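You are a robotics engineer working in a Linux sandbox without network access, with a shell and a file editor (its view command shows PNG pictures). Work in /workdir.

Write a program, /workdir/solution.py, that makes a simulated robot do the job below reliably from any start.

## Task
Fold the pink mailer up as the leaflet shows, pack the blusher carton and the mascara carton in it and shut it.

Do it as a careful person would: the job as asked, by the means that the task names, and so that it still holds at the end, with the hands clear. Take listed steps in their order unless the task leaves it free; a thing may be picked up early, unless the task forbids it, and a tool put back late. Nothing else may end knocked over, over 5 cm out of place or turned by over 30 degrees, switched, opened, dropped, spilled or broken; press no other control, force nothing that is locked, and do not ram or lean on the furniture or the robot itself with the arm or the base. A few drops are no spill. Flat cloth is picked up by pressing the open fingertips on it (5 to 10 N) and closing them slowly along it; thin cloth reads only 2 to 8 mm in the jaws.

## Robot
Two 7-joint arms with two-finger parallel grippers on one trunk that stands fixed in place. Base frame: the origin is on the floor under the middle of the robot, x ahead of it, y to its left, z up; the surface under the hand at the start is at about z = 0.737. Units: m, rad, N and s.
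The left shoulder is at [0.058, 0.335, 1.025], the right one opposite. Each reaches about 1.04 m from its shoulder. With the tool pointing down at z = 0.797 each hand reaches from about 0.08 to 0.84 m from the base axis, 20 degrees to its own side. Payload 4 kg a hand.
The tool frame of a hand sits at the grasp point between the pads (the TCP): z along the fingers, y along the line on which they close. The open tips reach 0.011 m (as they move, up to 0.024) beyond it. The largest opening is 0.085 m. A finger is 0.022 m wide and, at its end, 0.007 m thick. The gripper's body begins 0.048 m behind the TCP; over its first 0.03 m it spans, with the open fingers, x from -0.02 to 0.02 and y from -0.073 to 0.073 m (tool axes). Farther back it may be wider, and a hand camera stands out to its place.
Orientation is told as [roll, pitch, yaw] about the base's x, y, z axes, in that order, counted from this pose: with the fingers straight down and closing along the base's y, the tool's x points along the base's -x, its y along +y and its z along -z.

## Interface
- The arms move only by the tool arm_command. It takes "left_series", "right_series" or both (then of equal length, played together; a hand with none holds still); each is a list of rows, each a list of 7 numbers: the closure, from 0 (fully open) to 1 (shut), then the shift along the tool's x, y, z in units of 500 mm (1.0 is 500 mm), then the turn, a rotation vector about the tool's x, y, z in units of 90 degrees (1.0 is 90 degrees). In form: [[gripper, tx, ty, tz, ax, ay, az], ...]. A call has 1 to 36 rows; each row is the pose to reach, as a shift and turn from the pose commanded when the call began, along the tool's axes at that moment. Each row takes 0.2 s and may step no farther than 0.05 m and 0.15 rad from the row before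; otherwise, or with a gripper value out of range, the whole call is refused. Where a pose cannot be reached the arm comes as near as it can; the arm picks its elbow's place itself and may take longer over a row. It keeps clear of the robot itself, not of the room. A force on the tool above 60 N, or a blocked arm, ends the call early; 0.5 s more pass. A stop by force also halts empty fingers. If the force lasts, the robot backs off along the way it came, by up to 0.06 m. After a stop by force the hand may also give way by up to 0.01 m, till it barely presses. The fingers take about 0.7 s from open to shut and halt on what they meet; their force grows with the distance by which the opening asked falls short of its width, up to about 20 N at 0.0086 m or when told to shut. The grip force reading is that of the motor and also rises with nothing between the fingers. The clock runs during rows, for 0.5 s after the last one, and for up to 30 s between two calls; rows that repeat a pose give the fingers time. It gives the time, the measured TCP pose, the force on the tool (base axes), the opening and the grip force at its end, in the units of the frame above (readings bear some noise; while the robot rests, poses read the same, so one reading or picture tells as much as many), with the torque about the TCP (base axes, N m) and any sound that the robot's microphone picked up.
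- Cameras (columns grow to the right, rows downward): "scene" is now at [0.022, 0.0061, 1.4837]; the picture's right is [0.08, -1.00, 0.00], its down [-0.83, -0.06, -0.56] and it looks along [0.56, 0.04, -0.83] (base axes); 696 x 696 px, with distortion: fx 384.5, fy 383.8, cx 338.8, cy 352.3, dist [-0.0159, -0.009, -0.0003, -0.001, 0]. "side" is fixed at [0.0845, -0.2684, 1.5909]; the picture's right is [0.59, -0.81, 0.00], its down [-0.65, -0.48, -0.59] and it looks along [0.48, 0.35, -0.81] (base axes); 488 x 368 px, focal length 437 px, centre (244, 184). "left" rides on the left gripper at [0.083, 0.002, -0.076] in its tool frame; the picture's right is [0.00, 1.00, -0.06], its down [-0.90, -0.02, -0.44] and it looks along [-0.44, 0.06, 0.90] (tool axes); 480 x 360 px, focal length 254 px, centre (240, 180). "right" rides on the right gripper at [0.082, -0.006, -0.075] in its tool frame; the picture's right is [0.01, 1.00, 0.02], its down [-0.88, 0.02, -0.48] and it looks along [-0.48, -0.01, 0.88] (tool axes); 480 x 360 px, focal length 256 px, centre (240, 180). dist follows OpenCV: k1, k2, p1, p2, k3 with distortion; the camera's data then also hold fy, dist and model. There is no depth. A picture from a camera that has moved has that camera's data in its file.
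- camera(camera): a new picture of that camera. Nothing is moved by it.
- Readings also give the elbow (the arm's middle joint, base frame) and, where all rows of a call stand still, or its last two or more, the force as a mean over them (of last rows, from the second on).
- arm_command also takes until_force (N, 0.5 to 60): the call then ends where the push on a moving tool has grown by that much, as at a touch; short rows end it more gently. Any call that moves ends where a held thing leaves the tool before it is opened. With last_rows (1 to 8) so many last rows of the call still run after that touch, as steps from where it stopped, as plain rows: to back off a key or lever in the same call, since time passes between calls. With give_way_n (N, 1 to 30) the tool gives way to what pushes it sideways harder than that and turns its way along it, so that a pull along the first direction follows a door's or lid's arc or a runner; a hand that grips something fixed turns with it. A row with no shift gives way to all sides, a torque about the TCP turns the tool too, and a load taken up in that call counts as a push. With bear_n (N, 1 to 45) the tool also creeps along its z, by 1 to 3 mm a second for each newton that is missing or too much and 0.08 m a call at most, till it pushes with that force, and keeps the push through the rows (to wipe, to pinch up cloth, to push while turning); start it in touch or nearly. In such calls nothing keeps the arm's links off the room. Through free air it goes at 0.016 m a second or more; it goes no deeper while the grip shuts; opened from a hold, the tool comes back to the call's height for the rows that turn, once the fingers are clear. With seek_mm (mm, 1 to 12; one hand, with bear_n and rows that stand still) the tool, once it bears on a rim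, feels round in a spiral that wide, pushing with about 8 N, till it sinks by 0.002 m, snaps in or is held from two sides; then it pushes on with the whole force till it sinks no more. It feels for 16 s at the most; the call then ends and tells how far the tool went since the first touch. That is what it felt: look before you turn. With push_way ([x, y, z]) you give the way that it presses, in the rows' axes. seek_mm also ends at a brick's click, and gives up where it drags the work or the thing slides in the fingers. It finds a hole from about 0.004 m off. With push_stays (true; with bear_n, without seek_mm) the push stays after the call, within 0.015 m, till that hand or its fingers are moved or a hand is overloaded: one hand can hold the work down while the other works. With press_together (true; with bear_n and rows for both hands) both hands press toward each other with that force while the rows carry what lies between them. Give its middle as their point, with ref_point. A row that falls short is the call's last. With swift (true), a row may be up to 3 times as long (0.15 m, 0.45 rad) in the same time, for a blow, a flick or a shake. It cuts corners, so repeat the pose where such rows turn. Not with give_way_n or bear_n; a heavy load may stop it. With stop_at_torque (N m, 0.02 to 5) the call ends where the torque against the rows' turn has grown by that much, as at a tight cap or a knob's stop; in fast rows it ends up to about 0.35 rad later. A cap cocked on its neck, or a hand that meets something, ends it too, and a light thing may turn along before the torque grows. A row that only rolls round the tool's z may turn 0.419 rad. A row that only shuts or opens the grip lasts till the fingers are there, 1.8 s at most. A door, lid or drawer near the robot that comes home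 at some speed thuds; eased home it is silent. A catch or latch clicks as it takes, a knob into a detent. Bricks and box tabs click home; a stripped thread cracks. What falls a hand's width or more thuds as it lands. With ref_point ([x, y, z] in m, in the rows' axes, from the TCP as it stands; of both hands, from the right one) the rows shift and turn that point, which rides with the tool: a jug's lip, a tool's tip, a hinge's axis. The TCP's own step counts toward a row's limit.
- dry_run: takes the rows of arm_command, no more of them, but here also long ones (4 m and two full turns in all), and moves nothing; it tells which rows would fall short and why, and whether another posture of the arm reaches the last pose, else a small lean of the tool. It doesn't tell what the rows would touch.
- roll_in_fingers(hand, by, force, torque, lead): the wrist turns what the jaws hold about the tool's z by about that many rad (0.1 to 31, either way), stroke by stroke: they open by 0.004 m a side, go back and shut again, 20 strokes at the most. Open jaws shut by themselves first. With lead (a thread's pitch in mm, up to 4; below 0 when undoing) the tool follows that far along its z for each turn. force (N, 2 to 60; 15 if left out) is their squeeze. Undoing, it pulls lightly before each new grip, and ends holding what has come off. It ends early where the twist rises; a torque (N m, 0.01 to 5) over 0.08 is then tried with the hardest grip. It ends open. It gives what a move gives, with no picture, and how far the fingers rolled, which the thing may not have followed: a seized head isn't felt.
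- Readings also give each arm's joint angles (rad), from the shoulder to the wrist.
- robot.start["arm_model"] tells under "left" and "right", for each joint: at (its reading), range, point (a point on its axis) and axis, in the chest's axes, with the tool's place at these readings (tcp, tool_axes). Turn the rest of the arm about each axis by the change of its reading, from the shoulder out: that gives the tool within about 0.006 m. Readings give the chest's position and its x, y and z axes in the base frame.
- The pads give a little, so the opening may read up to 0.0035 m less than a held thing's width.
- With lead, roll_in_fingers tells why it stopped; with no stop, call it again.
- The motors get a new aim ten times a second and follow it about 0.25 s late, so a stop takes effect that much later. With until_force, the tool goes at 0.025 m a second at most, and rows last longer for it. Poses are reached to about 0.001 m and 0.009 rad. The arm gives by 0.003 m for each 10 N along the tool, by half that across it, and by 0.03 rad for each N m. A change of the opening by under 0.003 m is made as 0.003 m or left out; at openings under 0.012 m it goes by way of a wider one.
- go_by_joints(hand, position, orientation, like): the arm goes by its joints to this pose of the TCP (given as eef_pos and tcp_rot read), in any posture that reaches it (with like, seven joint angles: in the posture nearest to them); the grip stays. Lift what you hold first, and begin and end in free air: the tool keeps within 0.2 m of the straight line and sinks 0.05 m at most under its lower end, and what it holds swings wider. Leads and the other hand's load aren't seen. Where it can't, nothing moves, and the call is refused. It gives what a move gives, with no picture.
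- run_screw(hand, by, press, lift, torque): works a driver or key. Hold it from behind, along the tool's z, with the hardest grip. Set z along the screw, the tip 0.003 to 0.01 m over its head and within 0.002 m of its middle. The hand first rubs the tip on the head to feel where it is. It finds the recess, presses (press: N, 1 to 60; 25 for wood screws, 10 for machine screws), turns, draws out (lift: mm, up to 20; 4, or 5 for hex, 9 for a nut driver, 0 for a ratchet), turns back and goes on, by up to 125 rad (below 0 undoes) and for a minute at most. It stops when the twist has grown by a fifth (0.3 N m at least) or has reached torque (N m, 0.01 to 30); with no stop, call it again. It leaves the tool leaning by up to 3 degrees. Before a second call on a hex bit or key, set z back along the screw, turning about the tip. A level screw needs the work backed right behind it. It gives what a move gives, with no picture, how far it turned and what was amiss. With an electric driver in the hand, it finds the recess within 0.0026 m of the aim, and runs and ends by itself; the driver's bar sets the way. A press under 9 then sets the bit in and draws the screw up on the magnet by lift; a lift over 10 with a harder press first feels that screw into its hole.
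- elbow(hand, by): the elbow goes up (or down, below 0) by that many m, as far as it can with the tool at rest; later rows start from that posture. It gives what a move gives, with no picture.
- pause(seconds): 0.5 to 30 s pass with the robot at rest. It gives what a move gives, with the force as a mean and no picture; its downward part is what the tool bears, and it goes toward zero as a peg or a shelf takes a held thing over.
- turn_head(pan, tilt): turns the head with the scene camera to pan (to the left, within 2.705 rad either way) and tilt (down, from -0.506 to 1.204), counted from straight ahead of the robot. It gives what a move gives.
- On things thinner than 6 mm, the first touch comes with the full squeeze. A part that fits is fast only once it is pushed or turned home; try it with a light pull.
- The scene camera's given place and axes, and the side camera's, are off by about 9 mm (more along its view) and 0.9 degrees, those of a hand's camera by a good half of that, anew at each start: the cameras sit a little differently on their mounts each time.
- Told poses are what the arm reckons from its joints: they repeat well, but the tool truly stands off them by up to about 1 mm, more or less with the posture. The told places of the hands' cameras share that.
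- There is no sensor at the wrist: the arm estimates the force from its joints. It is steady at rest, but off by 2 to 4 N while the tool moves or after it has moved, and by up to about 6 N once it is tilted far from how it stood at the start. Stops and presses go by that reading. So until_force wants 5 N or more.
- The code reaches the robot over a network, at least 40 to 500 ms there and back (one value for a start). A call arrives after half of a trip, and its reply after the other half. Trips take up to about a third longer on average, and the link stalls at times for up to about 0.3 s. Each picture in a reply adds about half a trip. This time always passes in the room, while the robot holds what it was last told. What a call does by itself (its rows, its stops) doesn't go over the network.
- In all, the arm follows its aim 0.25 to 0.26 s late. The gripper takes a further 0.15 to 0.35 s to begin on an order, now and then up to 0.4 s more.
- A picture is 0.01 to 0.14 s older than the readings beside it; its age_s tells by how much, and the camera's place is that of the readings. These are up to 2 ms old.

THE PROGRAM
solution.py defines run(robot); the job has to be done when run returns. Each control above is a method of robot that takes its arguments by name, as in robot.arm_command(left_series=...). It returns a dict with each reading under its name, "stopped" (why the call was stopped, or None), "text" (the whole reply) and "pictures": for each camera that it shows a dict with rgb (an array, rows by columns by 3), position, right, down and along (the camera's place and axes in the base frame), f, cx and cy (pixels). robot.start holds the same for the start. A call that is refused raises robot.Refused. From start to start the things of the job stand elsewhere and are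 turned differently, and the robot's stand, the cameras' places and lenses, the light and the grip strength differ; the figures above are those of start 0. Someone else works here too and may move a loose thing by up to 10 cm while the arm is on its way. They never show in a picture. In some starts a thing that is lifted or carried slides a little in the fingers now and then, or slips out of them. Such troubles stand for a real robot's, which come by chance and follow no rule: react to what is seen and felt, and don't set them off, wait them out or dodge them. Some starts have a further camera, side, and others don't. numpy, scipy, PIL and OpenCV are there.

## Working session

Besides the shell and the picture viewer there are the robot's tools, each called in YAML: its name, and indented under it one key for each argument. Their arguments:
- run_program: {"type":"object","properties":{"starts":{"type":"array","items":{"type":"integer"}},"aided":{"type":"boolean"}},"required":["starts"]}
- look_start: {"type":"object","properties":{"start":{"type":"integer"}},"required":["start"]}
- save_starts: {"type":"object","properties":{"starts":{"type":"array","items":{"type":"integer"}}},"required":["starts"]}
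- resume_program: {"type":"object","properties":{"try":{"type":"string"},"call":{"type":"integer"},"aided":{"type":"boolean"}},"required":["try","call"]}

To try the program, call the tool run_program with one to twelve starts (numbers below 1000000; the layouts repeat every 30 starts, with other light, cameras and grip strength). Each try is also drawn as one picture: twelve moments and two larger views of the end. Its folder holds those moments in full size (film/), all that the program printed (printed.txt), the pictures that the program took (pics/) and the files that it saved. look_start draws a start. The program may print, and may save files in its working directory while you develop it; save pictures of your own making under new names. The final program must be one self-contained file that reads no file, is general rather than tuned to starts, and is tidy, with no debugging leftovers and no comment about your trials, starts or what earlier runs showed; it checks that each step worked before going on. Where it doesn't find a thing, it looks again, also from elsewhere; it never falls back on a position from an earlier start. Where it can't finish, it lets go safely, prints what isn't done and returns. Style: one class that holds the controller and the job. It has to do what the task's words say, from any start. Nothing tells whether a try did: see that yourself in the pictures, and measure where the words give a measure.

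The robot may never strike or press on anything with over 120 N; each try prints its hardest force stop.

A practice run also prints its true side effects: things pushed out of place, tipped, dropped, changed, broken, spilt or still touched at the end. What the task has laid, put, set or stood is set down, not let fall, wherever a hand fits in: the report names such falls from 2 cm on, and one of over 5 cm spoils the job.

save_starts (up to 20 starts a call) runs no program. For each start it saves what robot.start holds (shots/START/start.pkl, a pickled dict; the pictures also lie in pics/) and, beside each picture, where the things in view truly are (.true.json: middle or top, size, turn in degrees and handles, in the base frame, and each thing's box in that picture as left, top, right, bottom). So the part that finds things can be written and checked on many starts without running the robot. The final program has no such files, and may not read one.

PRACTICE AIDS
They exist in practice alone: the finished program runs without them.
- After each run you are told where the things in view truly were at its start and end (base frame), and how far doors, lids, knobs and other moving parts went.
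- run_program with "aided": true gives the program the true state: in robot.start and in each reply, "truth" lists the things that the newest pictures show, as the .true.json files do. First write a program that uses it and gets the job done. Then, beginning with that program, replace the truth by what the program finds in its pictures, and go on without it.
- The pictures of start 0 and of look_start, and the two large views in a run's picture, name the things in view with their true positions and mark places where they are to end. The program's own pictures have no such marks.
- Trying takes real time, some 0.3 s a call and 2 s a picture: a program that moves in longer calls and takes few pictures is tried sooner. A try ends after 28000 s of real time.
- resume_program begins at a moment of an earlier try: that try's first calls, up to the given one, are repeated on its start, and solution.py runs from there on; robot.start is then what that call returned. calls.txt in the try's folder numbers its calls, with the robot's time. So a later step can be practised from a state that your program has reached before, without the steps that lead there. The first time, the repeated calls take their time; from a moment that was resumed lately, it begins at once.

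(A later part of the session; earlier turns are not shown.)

```bash
cd /workdir && cat src/d_ctrl.py src/f_job.py
```

```text
class MailerPacker:
    """The controller and the job. A step that goes wrong raises RuntimeError."""

    def __init__(self, robot):
        self.robot = robot
        self.readings = robot.start
        self.aim = {hand: self.measured(hand) for hand in HANDS}
        self.clicks = 0
        self.box = {"x": 420.0, "y": 0.0, "z": 740.0, "yaw": 0.0, **dict.fromkeys(HINGES, 0.0)}
        self.mounts = {camera: np.zeros(6) for camera in ("scene",) + HANDS}

    # ---------------------------------------------------------------- moving

    def call(self, control, **arguments):
        reply = getattr(self.robot, control)(**arguments)
        if "left_eef_pos" in reply:
            self.readings = reply
        self.clicks += len(re.findall(r"heard:.*click", reply["text"]))
        return reply

    def measured(self, hand):
        """TCP, rotation and jaw gap in the base frame."""
        rotation = Rotation.from_euler("xyz", self.readings[hand + "_tcp_rot"]).as_matrix() @ TOOL_DOWN
        gap = np.clip(self.readings[hand + "_gripper_width"] * 1000, 0, OPEN)
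        return vec(*self.readings[hand + "_eef_pos"]) * 1000, rotation, gap

    def box_frame(self, hand):
        return vec(self.box["x"], self.box["y"], self.box["z"]), yawed(self.box["yaw"]) @ MIRROR[hand]

    def to_base(self, hand, hand_pose):
        origin, axes = self.box_frame(hand)
        tcp, rotation, gap = drawn_back(hand_pose, tip_reach(hand_pose[2]))
        return origin + axes @ tcp, axes @ rotation @ MIRROR[hand], gap

    def to_box(self, hand, tcp_pose):
        origin, axes = self.box_frame(hand)
        tip, rotation, gap = drawn_back(tcp_pose, -tip_reach(tcp_pose[2]))
        return axes.T @ (tip - origin), axes.T @ rotation @ MIRROR[hand], gap

    def aimed(self, hand):
        return self.to_box(hand, self.aim[hand])

    def reached(self, hand):
        return self.to_box(hand, self.measured(hand))

    def load(self, hand):
        """How hard the hand bears down, in N."""
        return self.readings[hand + "_force"][2]

    def rows_along(self, paths, step, turn):
        """Cuts the hands' paths into short steps that stay in time and sink slowly near the work."""
        last = {hand: self.aimed(hand) for hand in paths}
        rows = {hand: [] for hand in paths}
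        for index in range(max(map(len, paths.values()))):
            goal = {hand: path[min(index, len(path) - 1)] for hand, path in paths.items()}
            twist = {hand: Rotation.from_matrix(last[hand][1].T @ goal[hand][1]).as_rotvec() for hand in paths}
            count = 1
            for hand in paths:
                count = max(count, np.linalg.norm(goal[hand][0] - last[hand][0]) / step,
                            np.degrees(np.linalg.norm(twist[hand])) / turn, abs(goal[hand][2] - last[hand][2]) / 20)
            stride, part = 1 / np.ceil(count - 1e-6), 0.0
            while part < 1 - 1e-6:
                advance = min(stride, 1 - part)
                for hand in paths:
                    drop = lowest(last[hand]) - lowest(goal[hand])
                    if drop > 10:
                        advance = min(advance, max(10, lowest(last[hand]) - part * drop - SLOW_BELOW) / drop)
                part += advance
                for hand in paths:
                    (tip, rotation, gap), end = last[hand], goal[hand]
                    rows[hand].append(self.to_base(hand, (tip + (end[0] - tip) * part,
                                                          rotation @ cv2.Rodrigues(twist[hand] * part)[0],
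                                                          gap + (end[2] - gap) * part)))
            last = goal
        return rows

    def series(self, hand, rows):
        start, axes, _ = self.aim[hand]
        return [np.r_[np.clip(1 - gap / OPEN, 0, 1), axes.T @ (tcp - start) / 500,
                      Rotation.from_matrix(axes.T @ rotation).as_rotvec() / (np.pi / 2)].tolist()
                for tcp, rotation, gap in rows]

    def follow(self, paths, step=38, turn=8, carrying=False, **options):
        """Plays the hands' paths together. Returns False where a touch or a lost load ended them."""
        rows = self.rows_along(paths, step, turn)
        while any(rows.values()):
            batch = {hand: rest[:36] for hand, rest in rows.items()}
            reply = self.call("arm_command", **options,
                              **{hand + "_series": self.series(hand, part) for hand, part in batch.items()})
            stop, short = reply["stopped"], "out of reach" in reply["text"]
            ended = re.search(r"row (\d+)", reply["text"]) if stop or short else None
            done = int(ended.group(1)) if ended else 36
            for hand, part in batch.items():
                self.aim[hand] = part[:done][-1]
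            if not (stop or short):
                rows = {hand: rest[done:] for hand, rest in rows.items()}
                continue
            wanted = dict(self.aim)
            self.adopt_measured()
            if stop and "left the tool" in stop and not carrying:
                # A panel that swings off the pads ends the call and slackens both hands.
                rows = {hand: rest[done - 1:] or rest[-1:] for hand, rest in rows.items()}
                count = max(map(len, rows.values()))
                rows = {hand: [self.aim[hand]] + rows.get(hand, [wanted[hand]] * count) for hand in HANDS}
                rows = self.rows_along({hand: [self.to_box(hand, row) for row in rest[1:]]
                                        for hand, rest in rows.items()}, 40, 8.5)
            elif stop and ("left the tool" in stop or "until_force" in options):
                return False
            else:
                raise RuntimeError(stop or "a hand could not reach its pose")
        return True

    def adopt_measured(self):
        for hand in HANDS:
            self.aim[hand] = self.measured(hand)[:2] + (self.aim[hand][2],)

    def move(self, hand, *path, **options):
        return self.follow({hand: path}, **options)

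    def move_both(self, *path, **options):
        return self.follow(dict.fromkeys(HANDS, path), **options)

    def set_gap(self, hand, gap):
        """Works the jaws with the TCP at rest and returns the gap that they reach."""
        self.move(hand, *[with_gap(self.aimed(hand), gap)] * 4)
        return self.measured(hand)[2]

    def wait(self, seconds):
        self.call("pause", seconds=seconds)

    def withdraw(self, hands=HANDS, goal=None):
        """Draws the hands out of the work along their fingers and takes them to where they watch it."""
        goal = goal or pose((0, 190, 190), tool(35), 0)
        paths = {}
        for hand in hands:
            now = self.aimed(hand)
            paths[hand] = [drawn_back(now, max(0, 90 - lowest(now)) / abs(now[1][2, 2])), goal]
        self.follow(paths)

    # ---------------------------------------------------------------- holding the box

    def bear_down(self, hand, hold, force, above):
        """Lowers a hand from above onto its hold and presses there with about that force."""
        self.move(hand, above, shifted(hold, z=14))
        self.move(hand, shifted(hold, z=-force / 2.3), step=5)
        if self.load(hand) < force / 3:
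            raise RuntimeError("the holding hand found nothing to press on")

    def hold_base(self, hand):
        hold = pose((10, 92, 3.5), tool(0, -3), OPEN)
        self.bear_down(hand, hold, 20, shifted(hold, z=100))

    def hold_side_wall(self, hand, u=0, back=-3):
        hold = pose((u, 85, 42), tool(0, back), 36)
        self.move(hand, shifted(hold, v=20, z=70), shifted(hold, z=45), hold)
        if not 6 < self.set_gap(hand, 0) < 13:
            raise RuntimeError("the holding hand missed the side wall")
        self.move(hand, shifted(self.aimed(hand), z=-4))

    def hold_wall_top(self, hand):
        hold = pose((-25, 85, 63), tool(30), 30, (0, -15, 0))
        self.bear_down(hand, hold, 30, shifted(hold, v=25, z=66))

    # ---------------------------------------------------------------- folding

    def catch_edge(self, hand, edge, outwards, corner, rolled, roll):
        """Presses an inner pad on a flat panel's edge and rolls it, so that it takes the edge up."""
        def at(offset, angle, height):
            return grounded(pose(vec(*edge) + offset * outwards, rolled(angle), OPEN, corner), height)

        self.move(hand, at(7, 0, 14))
        self.move(hand, at(7, 0, -0.8), at(-8, 0, -0.8), step=5)
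        self.move(hand, *[at(-8, angle, 0) for angle in (8, 16, 24, roll)], turn=8.4)

    def fold_back_wall(self, hand):
        pad = -OPEN / 2
        hold = pose((-34, 50, 5.5), tool(0, -12), OPEN)
        self.follow({hand: [pose((170, 86, 90), tool(0, 3, 90, 14), OPEN)], OTHER[hand]: [shifted(hold, z=90)]})
        self.confirm_box()
        self.bear_down(OTHER[hand], hold, 22, shifted(hold, z=80))
        self.catch_edge(hand, (207, 84, 0), vec(cosd(19.6), sind(19.6), 0), (11, pad, 0),
                        lambda roll: tool(roll, 3 + roll / 10, 90, 14), 30)
        lift = [pose(lid_point(wall, lid, 87.5, 100, -1.5) - vec(press, 0, 9),
                     tool(30, 6, 90, 3 + np.degrees(np.arctan(0.355 * cosd(lid)))), OPEN, (-11, pad, 0))
                for wall, lid, press in ((6, 10, 6), (12, 20, 6), (19, 30, 5), (33, 45, 4), (48, 60, 3),
                                         (63, 75, 2), (75, 87, 0), (84, 96, 0))]
        grip = tool(30, 0, 90)
        self.move(hand, *lift, *[pose(lid_point(86, 93, 56, 102, -2), grip, gap, (0, -gap / 2, 0))
                                 for gap in (85, 85, 75, 65, 55, 45, 35, 25, 15, 15)], step=11)

        def upright_lid(wall):
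            return pose(lid_point(wall, 90, 56, 102), grip, 0)

        self.move(hand, *[upright_lid(88)] * 3)
        if self.measured(hand)[2] < 1.2:
            raise RuntimeError("the lid did not come up between the fingers")
        self.move(hand, *map(upright_lid, (110, 125, 135, 145, 152, 158)), step=7)
        self.wait(20)
        free = pose(lid_point(100, 80, 56, 102), grip, 80)
        self.move(hand, *map(upright_lid, (145, 135, 120, 105)), step=9)
        self.move(hand, free, free, shifted(free, v=40, z=70), step=15)

    def fold_front_wall(self, hand):
        pad = OPEN / 2
        hold = pose((27, 32, 5.5), tool(30, -4), 0)
        self.follow({hand: [pose((-70, 100, 180), tool(0, -3, 90, 5), OPEN), pose((-80, 30, 80), tool(0, -3, 90, 5), OPEN)],
                     OTHER[hand]: [shifted(hold, -15, 70, 150), shifted(hold, 0, 30, 80)]})
        self.confirm_box()
        self.bear_down(OTHER[hand], hold, 26, shifted(hold, 0, 15, 60))
        self.catch_edge(hand, (-114, 16, 0), vec(-1, 0, 0), (11, pad, 0),
                        lambda roll: tool(roll, -3 - roll / 10, 90, 5), 28)
        lean = tool(28, -6, 90, -4)

        def outside(angle, along):
            return chain((-51.5, 35, 1.5), (along, 180 - angle), (1.5, 270 - angle))

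        def push(angle):
            return pose(outside(angle, 50), lean, 20, (-11, 10, 0))

        self.move(hand, *[pose(outside(angle, 62.5) + vec(press, 0, -9), lean, OPEN, (-11, pad, 0))
                          for angle, press in ((12, 8), (25, 8), (40, 8), (55, 7), (70, 6))], step=8)
        self.set_gap(hand, 20)
        self.move(hand, *map(push, (115, 130, 140, 150, 159)), step=8)
        self.wait(20)
        self.move(hand, *map(push, (148, 135, 120, 105, 90)), shifted(push(80), -5, 0, 30),
                  shifted(push(80), -10, 20, 60), step=14)

    def sweep(self, hand, hinge, inwards, lean, height, lever, peak, seconds):
        """Sweeps a panel that stands out to the side round its hinge, far enough for it to stay square."""
        def touch(angle):
            along = vec(0, cosd(angle), 0) + inwards * sind(angle)
            normal = vec(0, sind(angle), 0) - inwards * cosd(angle)
            tip = hinge + along * (lever + 4 * max(0, 1 - angle / 90)) + normal * (1.5 + tip_extent(lean, 0, normal))
            return pose((tip[0], tip[1], height or tip[2]), lean, 0)

        self.move(hand, *map(touch, np.linspace(0, peak, 11)), step=13)
        self.wait(seconds)
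        self.move(hand, *map(touch, (140, 120, 100, 80, 60)), step=20)

    def fold_ear(self, hand, end):
        """End is 1 for the back wall's ear and -1 for the front wall's."""
        lean = tool(45, -4 if end > 0 else 8)
        self.move(hand, pose((end * 70, 165, 85), lean, 0), pose((end * 95, 155, 38), lean, 0),
                  pose((end * 95, 122, 19), lean, 0), step=30)
        self.sweep(hand, vec(end * 52, 84.7, 17), vec(-end, 0, 0), lean, 17, 33, 155, 3)
        self.move(hand, shifted(self.aimed(hand), v=30, z=70))

    def square_wall(self, hand, end):
        """Takes a folded ear and pulls its wall upright by it."""
        def by_ear(wall, gap):
            ear = chain((51.5, 85.5, 1.5), (30, wall), (30, wall + 90)) * (end, 1, 1)
            return with_gap(pose(ear, tool(0, -6 - end * (wall - 80)), 44), gap)

        self.move(hand, shifted(by_ear(80, 44), z=50), by_ear(80, 44))
        if self.set_gap(hand, 0) < 1.2:
            raise RuntimeError("an ear is not folded in")
        self.move(hand, by_ear(93, 0), turn=4)
        self.set_gap(hand, 44)
        self.move(hand, shifted(self.aimed(hand), z=55))

    def raise_side_wall(self, hand):
        pad = OPEN / 2
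        self.move(hand, pose((-18, 186, 90), tool(3, 0, 0, 5), OPEN))
        self.catch_edge(hand, (-33, 220, 0), vec(0, 1, 0), (11, pad, 0),
                        lambda roll: tool(3 + roll / 10, roll, 0, 5), 28)

        def push(outer, fold, out, gap=28, back=0):
            return pose(side_point(outer, fold, 51, -25), tool(out, back), gap, (0, gap / 2, 0))

        lift = [pose(side_point(outer, fold, 62.3, -14) - vec(0, press, 9), tool(6, back, 0, -back / 7), OPEN, (-11, pad, 0))
                for outer, fold, press, back in ((2, 8, 8, 28), (5, 15, 7, 28), (8, 28, 6, 28), (10, 42, 5, 28),
                                                 (12, 55, 3, 22), (13, 68, 1, 14))]
        self.move(hand, *lift, push(20, 76, 8, OPEN, 7), push(35, 78, 12, OPEN), push(50, 78, 15, OPEN), step=10)
        self.set_gap(hand, 28)
        self.move(hand, push(80, 82, 20), push(90, 85, 24), push(92, 98, 24), push(92, 112, 24), step=8)
        self.wait(4)
        self.move(hand, push(85, 90, 24), push(70, 75, 24), push(55, 60, 24),
                  shifted(push(48, 55, 24), v=10, z=30), step=20)

    def roll_inner_wall(self, hand):
        def leading(v, z, gap=60):
            return pose((0, v, z), tool(30), gap, (0, -gap / 2, 0))

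        def astride(out, depth, gap, v=91):
            return pose((0, v, 65), tool(out), gap, (0, max(gap, 9) / 2, -depth))

        self.move(hand, leading(150, 130), leading(145, 88), step=25)
        self.move(hand, leading(110, 92), leading(75, 85), leading(50, 72), leading(50, 72),
                  *[leading(50, 72, gap) for gap in np.repeat((56, 52, 48, 44, 40), 2)], step=10)
        self.move(hand, *[astride(out, 15, 40) for out in (22, 15, 7, 0)],
                  *[astride(0, depth, gap) for depth, gap in ((18, 36), (22, 32), (28, 28)) for _ in range(2)],
                  astride(0, 48, 28), step=6, turn=4)
        self.move(hand, *[astride(0, 50, 0, 89.5)] * 3)
        self.set_gap(hand, 30)
        top = pose((0, 83, 66.5), tool(), 0)
        self.move(hand, pose((0, 85, 85), tool(), 30), *[shifted(top, z=18)] * 2, shifted(top, z=10))
        self.move(hand, shifted(top, z=-9), step=4)
        self.move(hand, shifted(top, z=30))

    def pinch_lid(self, hand, along):
        lid = self.box["back"] + self.box["lid"]
        grip = pose(lid_point(self.box["back"], lid, along, 48), tool(25, 90 - lid, 90), 50)
        clear = drawn_back(grip, 175 - along)
        self.move(hand, shifted(clear, v=60), clear)
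        self.move(hand, grip, step=15)
        if not 1.2 < self.set_gap(hand, 0) < 6:
            raise RuntimeError("the fingers missed the lid")
        return clear

    def fold_wing(self, hand):
        clear = self.pinch_lid(OTHER[hand], 87)
        lid = self.box["back"] + self.box["lid"]
        hinge, inwards = lid_point(self.box["back"], lid, 58, 77), vec(-sind(lid), 0, cosd(lid))
        behind = pose(hinge + vec(0, 38, 0) - 36 * inwards, tool(45), 0)
        self.move(hand, shifted(behind, v=60, z=20), behind)
        self.sweep(hand, hinge, inwards, tool(45), None, 36, 162, 4)
        self.move(hand, shifted(self.aimed(hand), v=60, z=10))
        self.set_gap(OTHER[hand], 50)
        self.move(OTHER[hand], clear, shifted(clear, v=70, z=10))

    def fold_flap(self, hand):
        rest = self.box["back"] + self.box["lid"]

        def by_flap(lid, fold, gap=0):
            return pose(flap_point(lid, fold, 22, 48), tool(25, 90 - lid - fold, 90), gap)

        self.hold_side_wall(OTHER[hand], -25, -8)
        self.pinch_lid(hand, 124)
        self.move(hand, *[by_flap(rest + (38 - rest) * part, 86 * part) for part in np.linspace(0.1, 1, 10)])
        self.wait(4)
        self.move(hand, *[by_flap(38 + (rest - 42) * part, 86 - 38 * part) for part in np.linspace(0.25, 1, 4)])
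        self.set_gap(hand, 60)
        self.move(hand, drawn_back(self.aimed(hand), 60))

    def tuck_lid(self, hand):
        gap, v = 62, -8

        def on_flap(lid, fold, forwards=0):
            outer = FINGER if lid + fold < 180 else 0
            return pose(flap_point(lid, fold, 36 + outer, v, -1.5), tool(8, -forwards, 90), gap, (0, gap / 2 + outer, 0))

        def on_lid(u, z):
            return pose((u, v, z), tool(8, 0, 90), gap, (0, -gap / 2, 0))

        start = on_flap(self.box["back"] + self.box["lid"], self.box["flap"])
        self.hold_wall_top(OTHER[hand])
        self.move(hand, shifted(start, 0, 110, 60), shifted(start, 20, 0, 50), shifted(start, 20))
        self.move(hand, *[on_flap(*stage) for stage in ((75, 60), (95, 68), (115, 80), (130, 98), (140, 112, 2),
                                                        (147, 119, 7), (152, 119, 12), (156, 117, 15))], step=11)
        self.move(hand, on_lid(0, 80), on_lid(-32, 74), step=7)
        self.withdraw([OTHER[hand]])
        self.move(hand, on_lid(-32, 59), step=4)
        self.wait(5)
        self.move(hand, on_lid(-32, 80), step=8)
```

```bash
cd /workdir && cat dev/model.py dev/util.py dev/mock.py dev/reach.py dev/layouts.py last.sh dev/mont.py
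```

```text
import numpy as np
from scipy.spatial.transform import Rotation as Rot
def sym(h): return h+[(u,-v) for u,v in h[::-1]]
P={}
P['base']=(None,None,None,sym([(-51.5,88),(51.5,88)]))
P['F']=('base',(-51.5,0),(0,1),sym([(-51.5,84.7),(-114,84.7),(-114,11),(-108.5,9.5),(-104.5,5.5),(-103,0.1)]))
P['B']=('base',(51.5,0),(0,-1),sym([(51.5,84.7),(114,84.7)]))
P['LID']=('B',(114,0),(0,-1),sym([(114,77),(213.5,77)]))
P['T']=('LID',(213.5,0),(0,-1),sym([(213.5,72.5),(252,72.5),(261,70),(268,63),(271,54)]))
for s,c in ((1,'l'),(-1,'r')):
    m=lambda pts:[(u,s*v) for u,v in pts]
    ear=[(55,84.7),(55,127),(59,131),(97,131),(110.5,108),(112,84.7)]
    P[c+'FE']=('F',(0,s*84.7),(s,0),m([(-u,v) for u,v in ear]))
    P[c+'BE']=('B',(0,s*84.7),(s,0),m(ear))
    P[c+'W']=('LID',(0,s*77),(s,0),m([(116,77),(118,87),(122.5,97),(129,106),(139,116),(150,124.5),(161,131),(190.5,131),(209.5,77)]))
    P[c+'O']=('base',(0,s*88),(s,0),m([(-53,88),(53,88),(53,151.5),(-53,151.5)]))
    P[c+'T']=(c+'O',(0,s*151.5),(s,0),m([(-50,151.5),(50,151.5),(50,157.7),(-50,157.7)]))
    P[c+'I']=(c+'T',(0,s*157.7),(s,0),m([(-50,157.7),(50,157.7),(46,220),(9,220),(8,222.5),(-8,222.5),(-9,220),(-46,220)]))
def frames(ang):
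    T={}
    for k,(par,piv,ax,poly) in P.items():
        if par is None: T[k]=(np.eye(3),np.zeros(3)); continue
        R=Rot.from_rotvec(np.r_[ax,0]*np.radians(ang.get(k,0))).as_matrix(); p=np.r_[piv,1.5]
        Rp,tp=T[par]; T[k]=(Rp@R, Rp@(p-R@p)+tp)
    return T
def prism(poly,z0,z1):
    a=np.array([(*p,z0) for p in poly]); b=np.array([(*p,z1) for p in poly]); n=len(poly)
    return [a,b]+[np.array([a[i],a[(i+1)%n],b[(i+1)%n],b[i]]) for i in range(n)]
def box_faces(ang):
    out=[]
    for k,(R,t) in frames(ang).items():
        for i,f in enumerate(prism(P[k][3],0,3)): out.append((f@R.T+t,(230,130,170) if i==0 else (250,190,210) if i==1 else (120,60,80)))
    return out
def gripper_parts(g):
    """convex prisms (y,z outline, half width x) in the tip frame"""
    y=g/2; ext=np.sqrt(57.5**2-(y-5.5)**2); zb=-(44.5+ext)  # spring-link pivot
    a=np.arcsin((y-5.5)/57.5); d=np.radians(40)-a
    cy,cz=30.6+31.5*np.cos(d)+4.1*np.sin(d), zb-6+31.5*np.sin(d)-4.1*np.cos(d)
    parts=[]
    for s in (1,-1):
        m=lambda pts:[(s*a,b) for a,b in pts]
        parts+=[(m([(y,0),(y+7.3,0),(y+8,-37.5),(y,-37.5)]),11),
         (m([(y+7.5,-18),(y+14,-30),(y+31,-50),(y+26,-57),(y+2,-48),(y+2,-37)]),13.5),
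         (m([(y+1.5,-42),(y+12,-39),(19,zb-4),(7,zb)]),19.5),
         (m([(y+20,-48),(y+31,-50),(cy+6,cz),(cy,cz-7),(30,zb-12),(30,zb)]),13.5)]
    parts+=[([(-37.5,zb),(-20,zb+13),(20,zb+13),(37.5,zb),(37.5,zb-70),(-37.5,zb-70)],35),([(-45,zb-70),(45,zb-70),(45,zb-280),(-45,zb-280)],43)]
    out=[[f[:,[2,0,1]] for f in prism(p,-w,w)] for p,w in parts]
    zc=-76-(ext-33)
    out.append([f[:,[2,0,1]] for f in prism([(-15,zc-20),(15,zc-20),(15,zc+5),(-15,zc+5)],70,100)])
    return out
def gripper_faces(pose,col):
    p,R,g=pose
    return [(f@R.T+np.asarray(p),col) for part in gripper_parts(g) for f in part]
def render(faces,az,el,ctr=(30,0,70),S=1.5,W=640,H=520):
    import cv2
    a,e=np.radians([az,el]); fw=np.array([np.cos(a)*np.cos(e),np.sin(a)*np.cos(e),-np.sin(e)]); rt=np.array([np.sin(a),-np.cos(a),0]); dn=np.cross(fw,rt)
    im=np.full((H,W,3),245,np.uint8); Z=np.full((H,W),1e9); X,Y=np.meshgrid(np.arange(W),np.arange(H))
    for f,col in faces:
        q=(f-np.array(ctr))@np.array([rt,dn,fw]).T*S+[W/2,H/2,0]
        n=np.cross(q-q.mean(0),np.roll(q,-1,0)-q.mean(0)).sum(0)
        if np.linalg.norm(n)<1e-6: continue
        n/=np.linalg.norm(n)
        if abs(n[2])<0.02: continue
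        m=np.zeros((H,W),np.uint8); pts=(q[:,:2]*16).astype(np.int32); cv2.fillPoly(m,[pts],1,shift=4); cv2.polylines(m,[pts],True,2,shift=4)
        i=np.nonzero(m); z=np.clip((n@q[0]-n[0]*i[1]-n[1]*i[0])/n[2],q[:,2].min(),q[:,2].max())
        k=z<Z[i]; i=(i[0][k],i[1][k]); Z[i]=z[k]
        im[i]=np.array(col)*(0.65+0.35*abs(n[2]))*np.where(m[i]==2,0.6,1)[:,None]
    return im
def views(ang,hands,off=(0,0,0),cams=((0,0),(90,0),(25,35)),**k):
    R=Rot.from_euler('z',off[2],degrees=True).as_matrix()
    faces=[(f@R.T+[off[0],off[1],0],c) for f,c in box_faces(ang)]
    for i,h in enumerate(hands):
        if h is not None: faces+=gripper_faces(h,[(120,150,220),(130,200,140)][i])
    return np.hstack([render(faces,a,e,**k) for a,e in cams])
import numpy as np, json, cv2, pickle, glob
from PIL import Image
def load(path):
    c=json.load(open(path.replace('.png','.json')))
    c={k:(np.array(v) if isinstance(v,list) else v) for k,v in c.items()}
    c['rgb']=np.array(Image.open(path).convert('RGB')); return c
def project(c,P):
    d=np.asarray(P)-c['position']; z=d@c['along']; x=d@c['right']/z; y=d@c['down']/z
    if 'dist' in c:
        k1,k2,p1,p2,k3=c['dist']; r=x*x+y*y; s=1+k1*r+k2*r*r+k3*r**3
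        x,y=x*s+2*p1*x*y+p2*(r+2*x*x), y*s+p1*(r+2*y*y)+2*p2*x*y
    return np.stack([c['cx']+c['f']*x, c['cy']+c.get('fy',c['f'])*y],-1)
"""Kinematic stand-in for the robot."""
import sys; sys.path.insert(0,'/workdir/dev')
from kin import *
R0=np.diag([-1.,1,-1])
class Mock:
    class Refused(Exception): pass
    def __init__(s,n=0):
        st=pickle.load(open(f'/workdir/shots/{n}/start.pkl','rb'))
        s.arm={h:Arm(h,st) for h in ('left','right')}; s.q={h:np.array(st[h+'_joint angles']) for h in s.arm}
        s.cmd={h:s.arm[h].fk(s.q[h])[:2] for h in s.arm}; s.g={h:0.085 for h in s.arm}; s.t=0; s.err={}; s.tag=''; s.trace=[]
        s.start=dict(st,**s.reply())
    def reply(s):
        r={'stopped':None,'text':'','t':s.t}
        for h in s.arm:
            p,R=s.cmd[h]; r[h+'_eef_pos']=p; r[h+'_tcp_rot']=Rot.from_matrix(R@R0).as_euler('xyz'); r[h+'_force']=[0,0,20]
            r[h+'_gripper_width']=max(s.g[h],s.__dict__.get('thick',0.003)); r[h+'_joint angles']=s.q[h]; r[h+'_elbow']=s.arm[h].fk(s.q[h])[2][3]
        return r
    def arm_command(s,**k):
        for h in s.arm:
            rows=k.get(h+'_series')
            if not rows: continue
            assert len(rows)<=36
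            p0,Ra=s.cmd[h]; pl,Rl=p0,Ra
            for r in rows:
                p=p0+Ra@np.array(r[1:4])*0.5; R=Ra@Rot.from_rotvec(np.array(r[4:])*np.pi/2).as_matrix()
                assert np.linalg.norm(p-pl)<=0.05 and Rot.from_matrix(Rl.T@R).magnitude()<=0.15,(s.tag,np.linalg.norm(p-pl),Rot.from_matrix(Rl.T@R).magnitude())
                if np.linalg.norm(p-pl)>1e-6 or not np.allclose(R,Rl):
                    s.q[h],e=s.arm[h].ik(s.q[h],p,R,it=12)
                    if e>0.001:
                        at=''.join(str(i+1) for i in range(7) if min(abs(s.q[h][i]-s.arm[h].lim[i]))<0.12)
                        if e>s.err.get((s.tag,h),(0,))[0]: s.err[s.tag,h]=(e,at)
                pl,Rl=p,R; s.g[h]=0.085*(1-r[0]); s.trace.append((s.tag,h,p,R,s.g[h],s.q[h]))
            s.cmd[h]=(p,R); n=len(rows)
        s.t+=0.2*n+0.7
        return s.reply()
    def pause(s,seconds): s.t+=seconds; return s.reply()
    def go_by_joints(s,hand,position,orientation,like=None):
        R=Rot.from_euler('xyz',orientation).as_matrix()@R0
        s.q[hand],e=s.arm[hand].ik(np.array(like,float),np.array(position),R,it=60); s.cmd[hand]=(np.array(position),R); s.t+=2
        return s.reply()
import sys; sys.path.insert(0,'/workdir/dev')
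from mock import *
src=''.join(open('/workdir/src/'+f).read() for f in ('a_head.py','b_geom.py'))+"\nHINGES=('back','lid','flap')\n"+''.join(open('/workdir/src/'+f).read() for f in ('d_ctrl.py','f_job.py'))
exec(src)
MailerPacker.confirm_box=lambda s:None
def trial(x,y,yaw,only=None):
    m=Mock(0); c=MailerPacker(m); c.box.update(x=x,y=y,yaw=yaw,z=745,back=90,lid=-12,flap=50); out={}
    def ears(h): c.hold_base(OTHER[h]); c.fold_ear(h,-1); c.fold_ear(h,1)
    def tuck(h): c.box['lid']=-28; c.tuck_lid(h)
    def sq(h): c.square_wall(h,1); c.square_wall(h,-1)
    def side(h): c.raise_side_wall(h); c.roll_inner_wall(h)
    def flap(h):
        o=c.set_gap; c.set_gap=lambda hh,g:(o(hh,g),3 if hh==h else 9)[1]; c.fold_flap(h); c.set_gap=o
    for name,f in (('back',c.fold_back_wall),('front',c.fold_front_wall),('ears',ears),('sq',sq),('side',side),('wing',c.fold_wing),('flap',flap),('tuck',tuck)):
        if only and name not in only: continue
        for h in HANDS:
            for k in HANDS:
                p,R,g=c.to_base(k,pose((0,190,190),tool(35),0))
                c.call('go_by_joints',hand=k,position=p/1000,orientation=Rot.from_matrix(R@R0).as_euler('xyz'),like=[-0.8,0.7,-1.3,1.9,0.6,0.7,2.3])
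            c.adopt_measured(); m.tag=name+h[0].upper(); f(h); c.withdraw()
    return m
def line(a):
    m=trial(*a,only=sys.argv[1:]); return f"{a} t={m.t:.0f} "+' '.join(f"{t}/{h[0]}:{e*1000:.0f}j{at}" for (t,h),(e,at) in m.err.items())
if __name__=='__main__':
    from multiprocessing import Pool
    A=[(x,y,0) for x in (320,380,400,420,480,500,520,545) for y in (0,50,100)]
    for l in Pool(2).map(line,A): print(l)
import json,glob,numpy as np
def truth(n):
    T={}
    for f in glob.glob(f'/workdir/shots/{n}/pics/*.true.json'):
        d=json.load(open(f))
        for t in (d if isinstance(d,list) else d.get('things',[])): T[t['name']]=t
    return T
if __name__=='__main__':
  for n in range(20):
    T=truth(n); m=T['pink mailer']; c=np.array(m['centre'])*1000; a=np.radians(m['yaw']+90); R=np.array([[np.cos(a),np.sin(a)],[-np.sin(a),np.cos(a)]])
    print(n,c[:2],round(m['yaw']+90),m['size'][:2],*[f"{k[:5]}{(np.array(t['centre'][:2])*1000-c[:2]).round().astype(int).tolist()}"+(f"{(np.array(t['size'])*1000).astype(int).tolist()}" if n<8 or 'cart' not in k else '') for k,t in T.items() if 'mailer' not in k])
for d in $(ls -d runs/* | tail -${1:-1}); do echo $d; cat $d/log.txt; tail -5 $d/printed.txt; ls $d/pics | grep png | grep -v ^000 | tr '\n' ' '; done; date
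import sys,glob
from PIL import Image, ImageDraw
# usage: mont.py out cols scale files...
out,cols,scale=sys.argv[1],int(sys.argv[2]),float(sys.argv[3]); fs=sys.argv[4:]
ims=[]
for f in fs:
    crop=None
    if '@' in f:
        f,c=f.split('@'); crop=tuple(map(int,c.split(',')))
    im=Image.open(f).convert('RGB')
    if crop: im=im.crop(crop)
    im=im.point(lambda v:int(255*(v/255)**0.7))
    im=im.resize((int(im.width*scale),int(im.height*scale)),Image.LANCZOS)
    ImageDraw.Draw(im).text((3,3),f.split('/')[-1],fill=(255,255,0))
    ims.append(im)
w=max(i.width for i in ims);h=max(i.height for i in ims)
W=Image.new('RGB',(w*cols,h*((len(ims)+cols-1)//cols)))
for i,im in enumerate(ims): W.paste(im,(i%cols*w,i//cols*h))
W.save(out)
```

```bash
cd /workdir && cat dev/s1.py && python dev/layouts.py && cat shots/18/pics/000_scene.true.json | head -c 5000
```

```text
def lidpt(B,L,r,v,n=0):
    return V(51.5+62.5*cosd(B)+r*cosd(B+L)-n*sind(B+L), v, 1.5+62.5*sind(B)+r*sind(B+L)+n*cosd(B+L))
def backwall(b,h):
    g=85; c1=(11,-g/2,0); c2=(-11,-g/2,0)   # inner (rising) and outer corner of the far finger's pad
    hold=((-34,50,-5),tool(0,-12),85)
    E=V(207,84,0); N=V(cosd(19.6),sind(19.6),0)
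    R1=tool(0,3,90,14)
    w=onto(put(E+7*N,R1,g,c1),-0.5)
    mv2(b,h,up(w,60),up(hold,70)); b.sync(*HANDS)
    mv2(b,h,up(w,12),up(hold,22)); mv2(b,h,w,hold,step=5); b.say('down')
    mv(b,h,onto(put(E-8*N,R1,g,c1),-0.5),step=4)
    path=[onto(put(E-8*N,tool(a,3+a/10,90,14),g,c1),0) for a in (8,16,24,30)]
    mv(b,h,path,turn=8.4); b.say('roll',[h])
    v=100; r=87.5; path=[]
    for B,L,pre,e in ((6,4,6,9),(12,8,6,9),(19,11,5,9),(33,12,4,9),(48,12,3,9),(63,12,2,9),(75,12,0,9),(84,12,0,10)):
        yaw=np.degrees(np.arctan(0.355*cosd(B+L)))+3
        path.append(put(lidpt(B,L,r,v,-1.5)-V(pre,0,e),tool(30,6,90,yaw),g,c2))
    mv(b,h,path,step=12); b.say('up',[h])
    R=tool(30,0,90)
    mv(b,h,put(lidpt(86,8,56,102,-2),R,g,(0,-g/2,0)),step=10); b.say('deep',[h])
    mv(b,h,[put(lidpt(86,6,56,102,-2),R,g,(0,-g/2,0)) for g in (75,65,55,45,35,25,15,15)]); b.say('fork',[h])
    mv(b,h,[(lidpt(88,2,56,102),R,0)]*3); b.say('pinch',[h])
    for B in (110,125,135,145,152,158):
        mv(b,h,[(lidpt(B,90-B,56,102),R,0)],step=6); b.say(B,[h])
    b.pic('scene')
    b.call('pause',seconds=20); b.say('held')
    mv(b,h,[(lidpt(B,90-B,56,102),R,0) for B in (145,135,120,105)],step=8)
    w=(lidpt(100,-20,56,102),R,80)
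    mv(b,h,[w,w,up(w,0,40,70)],step=15); b.say('free',[])
    mv(b,other(h),up(hold,120))
def frontwall(b,h):
    hold=((27,32,-5),tool(30,-4),0)
    g=85
    c1=(11,g/2,0)
    v=16
    R1=tool(0,-3,90,5)
    w=onto(put((-121,v,0),R1,g,c1),-0.5)
    mv2(b,h,[((-70,100,180),R1,g),up(w,50),up(w,12)],[up(hold,-15,70,160),up(hold,0,15,70),up(hold,22)]); mv2(b,h,w,hold,step=5); b.say('down')
    mv(b,h,onto(put((-106,v,0),R1,g,c1),-0.5),step=4); b.say('pre',[h])
    mv(b,h,[onto(put((-106,v,0),tool(a,-3-a/10,90,5),g,c1),0) for a in (8,16,24,28)],turn=8.4); b.say('roll',[h])
    v+=19
    R=tool(28,-6,90,-4); path=[]
    for a,pre,e in ((12,8,9),(25,8,9),(40,8,9),(55,7,9),(70,6,10)):
        w=put((-51.5-62.5*cosd(a)-1.5*sind(a)+pre,v,1.5+62.5*sind(a)-1.5*cosd(a)-e),R,g,(-11,g/2,0))
        path.append(w)
    mv(b,h,path,step=8)
    mv(b,h,[grip(w,20)]*2); b.say('closed',[h])
    def Q(a): return put((-51.5-50*cosd(a)-1.5*sind(a),v,1.5+50*sind(a)-1.5*cosd(a)),R,20,(-11,10,0))
    mv(b,h,[Q(a) for a in (115,130,140,150,159)],step=8); b.say('over')
    b.call('pause',seconds=20); b.say('held',[h])
    mv(b,h,[Q(a) for a in (148,135,120,105,90)]+[up(Q(80),-5,0,30),up(Q(80),-10,20,60)],step=14); b.say('free',[])
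def ear(b,h,s,wall=82,top=152,wait=2):
    """s=+1 back, -1 front"""
    R=tool(45,-4 if s>0 else 8)
    def P(f,r=33,w=16):
        rad=V(s*cosd(wall),0,sind(wall)); inw=V(-s*sind(wall),0,cosd(wall))
        d=V(0,cosd(f),0)+inw*sind(f); n=V(0,sind(f),0)-inw*cosd(f)
        q=V(s*51.5,84.7,1.5)+rad*(w-2)+d*r+n*1.5
        k=max(-n@R@V(x,y,0) for x in (-11,11) for y in (-7.3,7.3))
        return (V(*(q+n*k)[:2],17),R,0)
    mv(b,h,[((s*70,165,85),R,0),((s*95,155,35),R,0),((s*95,122,19),R,0)],step=25)
    b.say('behind',[h])
    mv(b,h,[P(f,37-4*np.clip(f/90,0,1)) for f in list(range(0,140,15))+[top]],step=12); b.say('top',[h])
    b.call('pause',seconds=wait)
    mv(b,h,[P(f) for f in (140,120,100,80,60)]+[up(P(60),0,30,70)],step=20); b.say('ear',[])

def sidept(O,I,r,u,n=0):
    e=lambda a: V(0,cosd(a),sind(a))
    return V(u,88,1.5)+63.5*e(O)+6.2*e(O+max(I/2,I-13))+r*e(O+I)+n*e(O+I+90)
def sidelift(b,h):
    g=85; c1=(11,g/2,0); c2=(-11,g/2,0); u=-33
    R1=tool(3,0,0,5)
    w=onto(put((u,228,0),R1,g,c1),-0.5)
    mv(b,h,[up(w,90),up(w,10)]); mv(b,h,w,step=5); b.say('down')
    mv(b,h,onto(put((u,212,0),R1,g,c1),-0.5),step=4); b.say('pre',[h])
    mv(b,h,[onto(put((u,212,0),tool(3+a/10,a,0,5),g,c1),0) for a in (8,16,24,28)],turn=8.4); b.say('roll',[h])
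    u+=19; path=[]
    for O,I,pre,e,a in ((2,8,8,9,28),(5,15,7,9,28),(8,28,6,9,28),(10,42,5,9,28),(12,55,3,9,22),(13,68,1,10,14)):
        w=put(sidept(O,I,62.3,u,-1.5)-V(0,pre,e),tool(6,a,0,-4*a/28),g,c2)
        path.append(w)
    mv(b,h,path,step=10); b.say('lift',[h])
    sideup(b,h)
def sideup(b,h):
    Q=lambda O,I,lean,g,a=0: put(sidept(O,I,51,-25,-1.5),tool(lean,a),g,(0,g/2,0))
    path=[Q(O,I,lean,85,a) for O,I,lean,a in ((20,76,8,7),(35,78,12,0),(50,78,15,0))]; w=path[-1]
    mv(b,h,path,step=10); b.say('up',[h])
    mv(b,h,[grip(w,28)]*2); b.say('closed',[h])
    mv(b,h,[Q(O,I,lean,28) for O,I,lean in ((80,82,20),(90,85,24),(92,98,24),(92,112,24))],step=8); b.say('over',[h])
    b.call('pause',seconds=6); b.say('held',[h])
    mv(b,h,[Q(85,90,24,28),Q(70,75,24,28),Q(55,60,24,28),up(Q(48,55,24,28),0,10,30)],step=20); b.say('free',[h])
def sideroll(b,h):
    lead=lambda v,w,g: put((0,v,w),tool(30,0),g,(0,-g/2,0))
    mv(b,h,[lead(150,130,60),lead(145,88,60)],step=20)
    mv(b,h,[lead(v,w,60) for v,w in ((110,92),(75,85),(50,72))],step=10); b.say('in',[h])
    mv(b,h,[lead(50,72,g) for g in (56,52,48,44,40) for _ in (0,1)]); b.say('gap',[h])
    tr=lambda lean,e,g,v=91: put((0,v,65),tool(lean,0),g,(0,max(g,9)/2,-e))
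    mv(b,h,[tr(a,15,40) for a in (22,15,7,0)],turn=4); b.say('upright',[h])
    mv(b,h,[tr(0,e,g) for g,e in ((36,18),(32,22),(28,28)) for _ in (0,1)]); b.say('28',[h])
    mv(b,h,[tr(0,48,28)],step=6); b.say('deep',[h])
    mv(b,h,[tr(0,50,0,89.5)]*3); b.say('shut',[h]); print(b.r[h+'_gripper_width'],b.r[h+'_gripper_force'])
    mv(b,h,[grip(tr(0,50,0,89.5),30)]*3); b.say('open',[h])
    mv(b,h,[((0,85,85),tool(),30),((0,83,85),tool(),0),((0,83,75),tool(),0)]); mv(b,h,((0,83,58),tool(),0),step=4); b.say('press',[h])
    mv(b,h,((0,83,100),tool(),0))
def look(b):
    b.pic('scene'); b.frame_truth(b.O[2])
def straddle(b,h):
    hold=((10,85,-4),tool(0,-3),85)
    mv(b,h,[up(hold,100),up(hold,20)]); mv(b,h,hold,step=5)
def away(b,h):
    p,R,g=mir(h,b.aim(h))
    mv(b,h,[(p-R[:,2]*(100-p[2])/-R[2,2] if p[2]<100 else p,R,g),((-30,150,115),tool(30,0),g)])
def earpt(s,a,r,d): return V(s*(51.5+r*cosd(a)-d*sind(a)),85.5,1.5+r*sind(a)+d*cosd(a))
def square(b,h,s,a0,a1=93):
    R=tool(0,-6)
    w=(earpt(s,a0,30,30),R,40)
    mv(b,h,[up(w,50),w]); mv(b,h,[grip(w,0)]*3); b.say('pinch',[h])
    w=grip(w,0)
    piv=V(s*51.5,0,1.5); Q=ry(-s*(a1-a0))
    w=(piv+Q@(w[0]-piv),Q@R,0)
    mv(b,h,w,turn=4); b.say('pulled',[h])
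    mv(b,h,[grip(w,40)]*3+[up(grip(w,40),50)]); b.say('free',[h])
def park(b,h,z=150):
    p,R,g=mir(h,b.aim(h))
    mv(b,h,[((p[0],p[1],max(p[2],110)),R,g),((-10,180,z),tool(20,0),g)])
def lidhold(b,h,B,L):
    R=tool(25,90-B-L,90); w=(lidpt(B,L,78,45),R,50)
    mv(b,h,[(lidpt(B,L,165,150),R,50),(w[0]-R[:,2]*95,R,50)]); mv(b,h,w,step=20)
    mv(b,h,[gp(w,0)]*3); b.say('lidhold',[h]); print(b.r[h+'_gripper_width'])
def lidfree(b,h):
    p,R,g=mir(h,b.aim(h))
    mv(b,h,[(p,R,40)]*3+[(p-R[:,2]*95,R,40),(p-R[:,2]*95+V(0,70,0),R,40)]); b.say('lidfree',[])
def wing(b,h,B,L,top=168,wait=4):
    R=tool(45,0); D=B+L; en=V(-sind(D),0,cosd(D)); ev=V(0,1,0)
    def P(f,d=36):
        dw=ev*cosd(f)+en*sind(f); n=ev*sind(f)-en*cosd(f)
        k=max(-n@R@V(x,y,0) for x in (-11,11) for y in (-7.3,7.3))
        return (lidpt(B,L,58,77)+dw*d+n*(1.5+k),R,0)
    s=P(0)[0]-en*22
    mv(b,h,[(s+V(0,60,20),R,0),(s,R,0)]); b.say('behind',[h])
    mv(b,h,[P(f) for f in list(range(15,160,15))+[top]],step=12); b.say('top',[h])
    b.call('pause',seconds=wait)
    mv(b,h,[P(f) for f in (145,125,105,85,65)]+[up(P(65),0,60,10)],step=20); b.say('wing',[])
def toppress(b,h,u=-25):
    R=tool(30,0); w=put((u,85,59),R,30,(0,-15,0))
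    mv(b,h,[up(w,0,25,70),up(w,18)])
    for d in (0,5,10):
        mv(b,h,up(w,-d),step=4); b.say('hold',[h]); print(b.r[h+'_gripper_width'])
def flappt(D,T,r,v,n=0): return V(51.5+99.5*cosd(D)+r*cosd(D+T)-n*sind(D+T),v,64+99.5*sind(D)+r*sind(D+T)+n*cosd(D+T))
def flap(b,h,D):
    p,R,g=mir(h,b.aim(h))
    W=lambda D,T,g: (flappt(D,T,22,45),tool(25,90-D-T,90),g)
    mv(b,h,[(p,R,30)]*3+[W(D,0,30)]); mv(b,h,[W(D,0,0)]*3); b.say('flap pinch',[h])
    toppress(b,other(h))
    mv(b,h,[W(D+(40-D)*s,88*s,0) for s in np.linspace(0,1,11)[1:]],turn=8); b.say('flap over')
    b.call('pause',seconds=4)
    mv(b,h,[W(40+(D-40)*s,88-43*s,0) for s in (0.25,0.5,0.75,1)],turn=8)
    p,R,g=W(D,45,60)
    mv(b,h,[(p,R,g)]*3+[(p-R[:,2]*60,R,g)]); b.say('flap',[h])

def shut(b,h,D0,T0):
    g=62; v=-8
    def W(D,T,lean=0):
        return put(flappt(D,T,36+(7.3 if D+T<180 else 0),v,-1.5),tool(8,-lean,90),g,(0,g/2+(7.3 if D+T<180 else 0),0))
    w=W(D0,T0)
    mv(b,h,[up(w,20,60,60),up(w,20,0,50),up(w,20,0,0)]); b.say('behind',[h])
    for D,T,lean in ((75,60,0),(95,68,0),(115,80,0),(130,98,0),(140,112,2),(147,118,7),(152,117,12),(156,116,15)):
        mv(b,h,W(D,T,lean),step=12); b.say((D,T),[h])
    R=tool(8,0,90)
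    rear=lambda u,z,g: put((u,v,z),R,g,(0,-g/2,0))
    mv(b,h,rear(0,80,g),step=6); b.say('rear',[h])
    mv(b,h,rear(-32,74,g),step=8); b.say('rear',[h])
    mv(b,other(h),up(mir(other(h),b.aim(other(h))),0,20,50))
    for z in (68,64,60,56):
        mv(b,h,rear(-32,z,g),step=4); b.say(z,[h])
    mv(b,h,rear(-32,80,g),step=8); b.say('off',[h])
    mv(b,h,rear(-32,150,g)); b.say('off',[h])
0 [434. -45.] 15 [0.176, 0.103] blush[119, -250][71, 55, 18] masca[128, 349][120, 24, 18] ribbe[210, 508][77, 75, 150]
1 [374. 126.] 14 [0.176, 0.103] blush[161, -407][70, 54, 16] masca[132, 249][120, 24, 18]
2 [543.  98.] -31 [0.176, 0.103] blush[161, -368][75, 58, 17] masca[208, 218][120, 24, 18] soap [16, -506][78, 50, 165]
3 [ 385. -130.] 17 [0.176, 0.103] blush[182, -248][71, 55, 17] masca[150, 334][120, 24, 18]
4 [515.  35.] 0 [0.176, 0.103] blush[96, -344][73, 56, 16] masca[183, 300][120, 24, 18]
5 [404. 111.] -12 [0.176, 0.103] blush[126, -421][68, 53, 17] masca[147, 157][120, 24, 18]
6 [369. -38.] -11 [0.176, 0.103] blush[160, -236][75, 58, 18] masca[130, 418][120, 24, 18]
7 [413.   0.] 5 [0.176, 0.103] blush[163, -409][75, 58, 17] masca[143, 193][120, 24, 18]
8 [331. -46.] 3 [0.176, 0.103] blush[186, -327] masca[152, 374]
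9 [461.  49.] 6 [0.176, 0.103] blush[175, -368] masca[148, 280] ribbe[137, -516][77, 75, 150]
10 [396.  54.] -11 [0.176, 0.103] blush[83, -383] masca[159, 232]
11 [321.  32.] -3 [0.176, 0.103] blush[154, -323] masca[194, 308]
12 [462.  17.] 20 [0.176, 0.103] blush[150, -280] masca[89, 291]
13 [393. -61.] -18 [0.176, 0.103] blush[243, -196] masca[198, 364]
14 [435. -13.] 19 [0.176, 0.103] blush[151, -248] masca[156, 293]
15 [478.  52.] 25 [0.176, 0.103] blush[186, -389] masca[189, 258]
16 [380.  98.] 31 [0.176, 0.103] blush[200, -306] masca[174, 288]
17 [433.  64.] 3 [0.176, 0.103] blush[137, -342] masca[146, 198]
18 [404. -59.] -2 [0.176, 0.103] blush[189, -301] masca[97, 371]
19 [492.  48.] -15 [0.176, 0.103] blush[95, -340] masca[214, 279]
{"time_s": 0.0, "things": [{"name": "pink mailer", "centre": [0.404, -0.059, 0.75], "size": [0.176, 0.103, 0.003], "yaw": -92.0, "tilt": 0, "foot_top_z": [0.749, 0.752], "box": [336, 349, 417, 391]}, {"name": "blusher carton", "centre": [0.593, -0.36, 0.757], "size": [0.074, 0.057, 0.017], "yaw": -52.0, "tilt": 0, "foot_top_z": [0.749, 0.765], "box": [474, 285, 513, 317]}, {"name": "pink mailer inside", "top": [0.408, -0.059, 0.752], "size": [0.132, 0.076], "yaw": -92.0}, {"name": "mascara carton", "centre": [0.501, 0.312, 0.758], "size": [0.12, 0.024, 0.018], "yaw": 134.0, "tilt": 0, "foot_top_z": [0.749, 0.767], "box": [192, 312, 242, 352]}, {"name": "pink mailer right back ear", "centre": [0.483, -0.169, 0.75], "handles": [[0.478, -0.186, 0.75]], "moves": "turns", "axis": [-1.0, 0.03, 0.0], "pivot": [0.485, -0.146, 0.75], "now": 0.0, "shut_open": [90.0, 0.0], "box": [411, 328, 433, 349]}, {"name": "pink mailer right lid wing", "centre": [0.565, -0.164, 0.75], "handles": [[0.575, -0.187, 0.75]], "moves": "turns", "axis": [-1.0, 0.03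, 0.0], "pivot": [0.565, -0.141, 0.75], "now": 0.0, "shut_open": [90.0, 0.0], "box": [406, 297, 428, 326]}, {"name": "pink mailer right wall top", "centre": [0.4, -0.214, 0.75], "moves": "turns", "axis": [-1.0, 0.03, 0.0], "pivot": [0.4, -0.211, 0.75], "now": -0.0, "shut_open": [90.0, 0.0], "box": [442, 352, 449, 391]}, {"name": "pink mailer left inner wall", "centre": [0.409, 0.129, 0.75], "handles": [[0.41, 0.153, 0.75]], "moves": "turns", "axis": [1.0, -0.03, 0.0], "pivot": [0.408, 0.099, 0.75], "now": -0.0, "shut_open": [90.0, 0.0], "box": [276, 349, 307, 388]}, {"name": "pink mailer right outer wall", "centre": [0.401, -0.179, 0.75], "moves": "turns", "axis": [-1.0, 0.03, 0.0], "pivot": [0.402, -0.148, 0.75], "now": -0.0, "shut_open": [90.0, 0.0], "box": [414, 349, 447, 393]}, {"name": "pink mailer right inner wall", "centre": [0.399, -0.248, 0.75], "handles": [[0.398, -0.271, 0.75]], "moves": "turns", "axis": [-1.0, 0.03, 0.0], "pivot": [0.4, -0.217, 0.75], "now": -0.0, "shut_open": [90.0, 0.0], "box": [444, 352, 477, 391]}, {"name": "pink mailer left wall top", "centre": [0.408, 0.096, 0.75], "moves": "turns", "axis": [1.0, -0.03, 0.0], "pivot": [0.408, 0.092, 0.75], "now": -0.0, "shut_open": [90.0, 0.0], "box": [304, 349, 310, 388]}, {"name": "pink mailer left back ear", "centre": [0.488, 0.046, 0.75], "handles": [[0.485, 0.063, 0.75]], "moves": "turns", "axis": [1.0, -0.03, 0.0], "pivot": [0.49, 0.023, 0.75], "now": 0.0, "shut_open": [90.0, 0.0], "box": [318, 326, 340, 348]}, {"name": "pink mailer left lid wing", "centre": [0.571, 0.036, 0.75], "handles": [[0.581, 0.059, 0.75]], "moves": "turns", "axis": [1.0, -0.03, 0.0], "pivot": [0.569, 0.013, 0.75], "now": 0.0, "shut_open": [90.0, 0.0], "box": [322, 296, 344, 326]}, {"name": "pink mailer back wall", "centre":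 [0.487, -0.062, 0.75], "moves": "turns", "axis": [-0.03, -1.0, 0.0], "pivot": [0.455, -0.061, 0.75], "now": -0.0, "shut_open": [90.0, 0.0], "box": [338, 326, 413, 350]}, {"name": "pink mailer left outer wall", "centre": [0.407, 0.061, 0.75], "moves": "turns", "axis": [1.0, -0.03, 0.0], "pivot": [0.406, 0.029, 0.75], "now": -0.0, "shut_open": [90.0, 0.0], "box": [306, 348, 337, 390]}, {"name": "pink mailer lid", "centre": [0.568, -0.064, 0.75], "moves": "turns", "axis": [-0.03, -1.0, 0.0], "pivot": [0.518, -0.062, 0.75], "now": -0.0, "shut_open": [90.0, 0.0], "box": [343, 294, 407, 327]}]}
```

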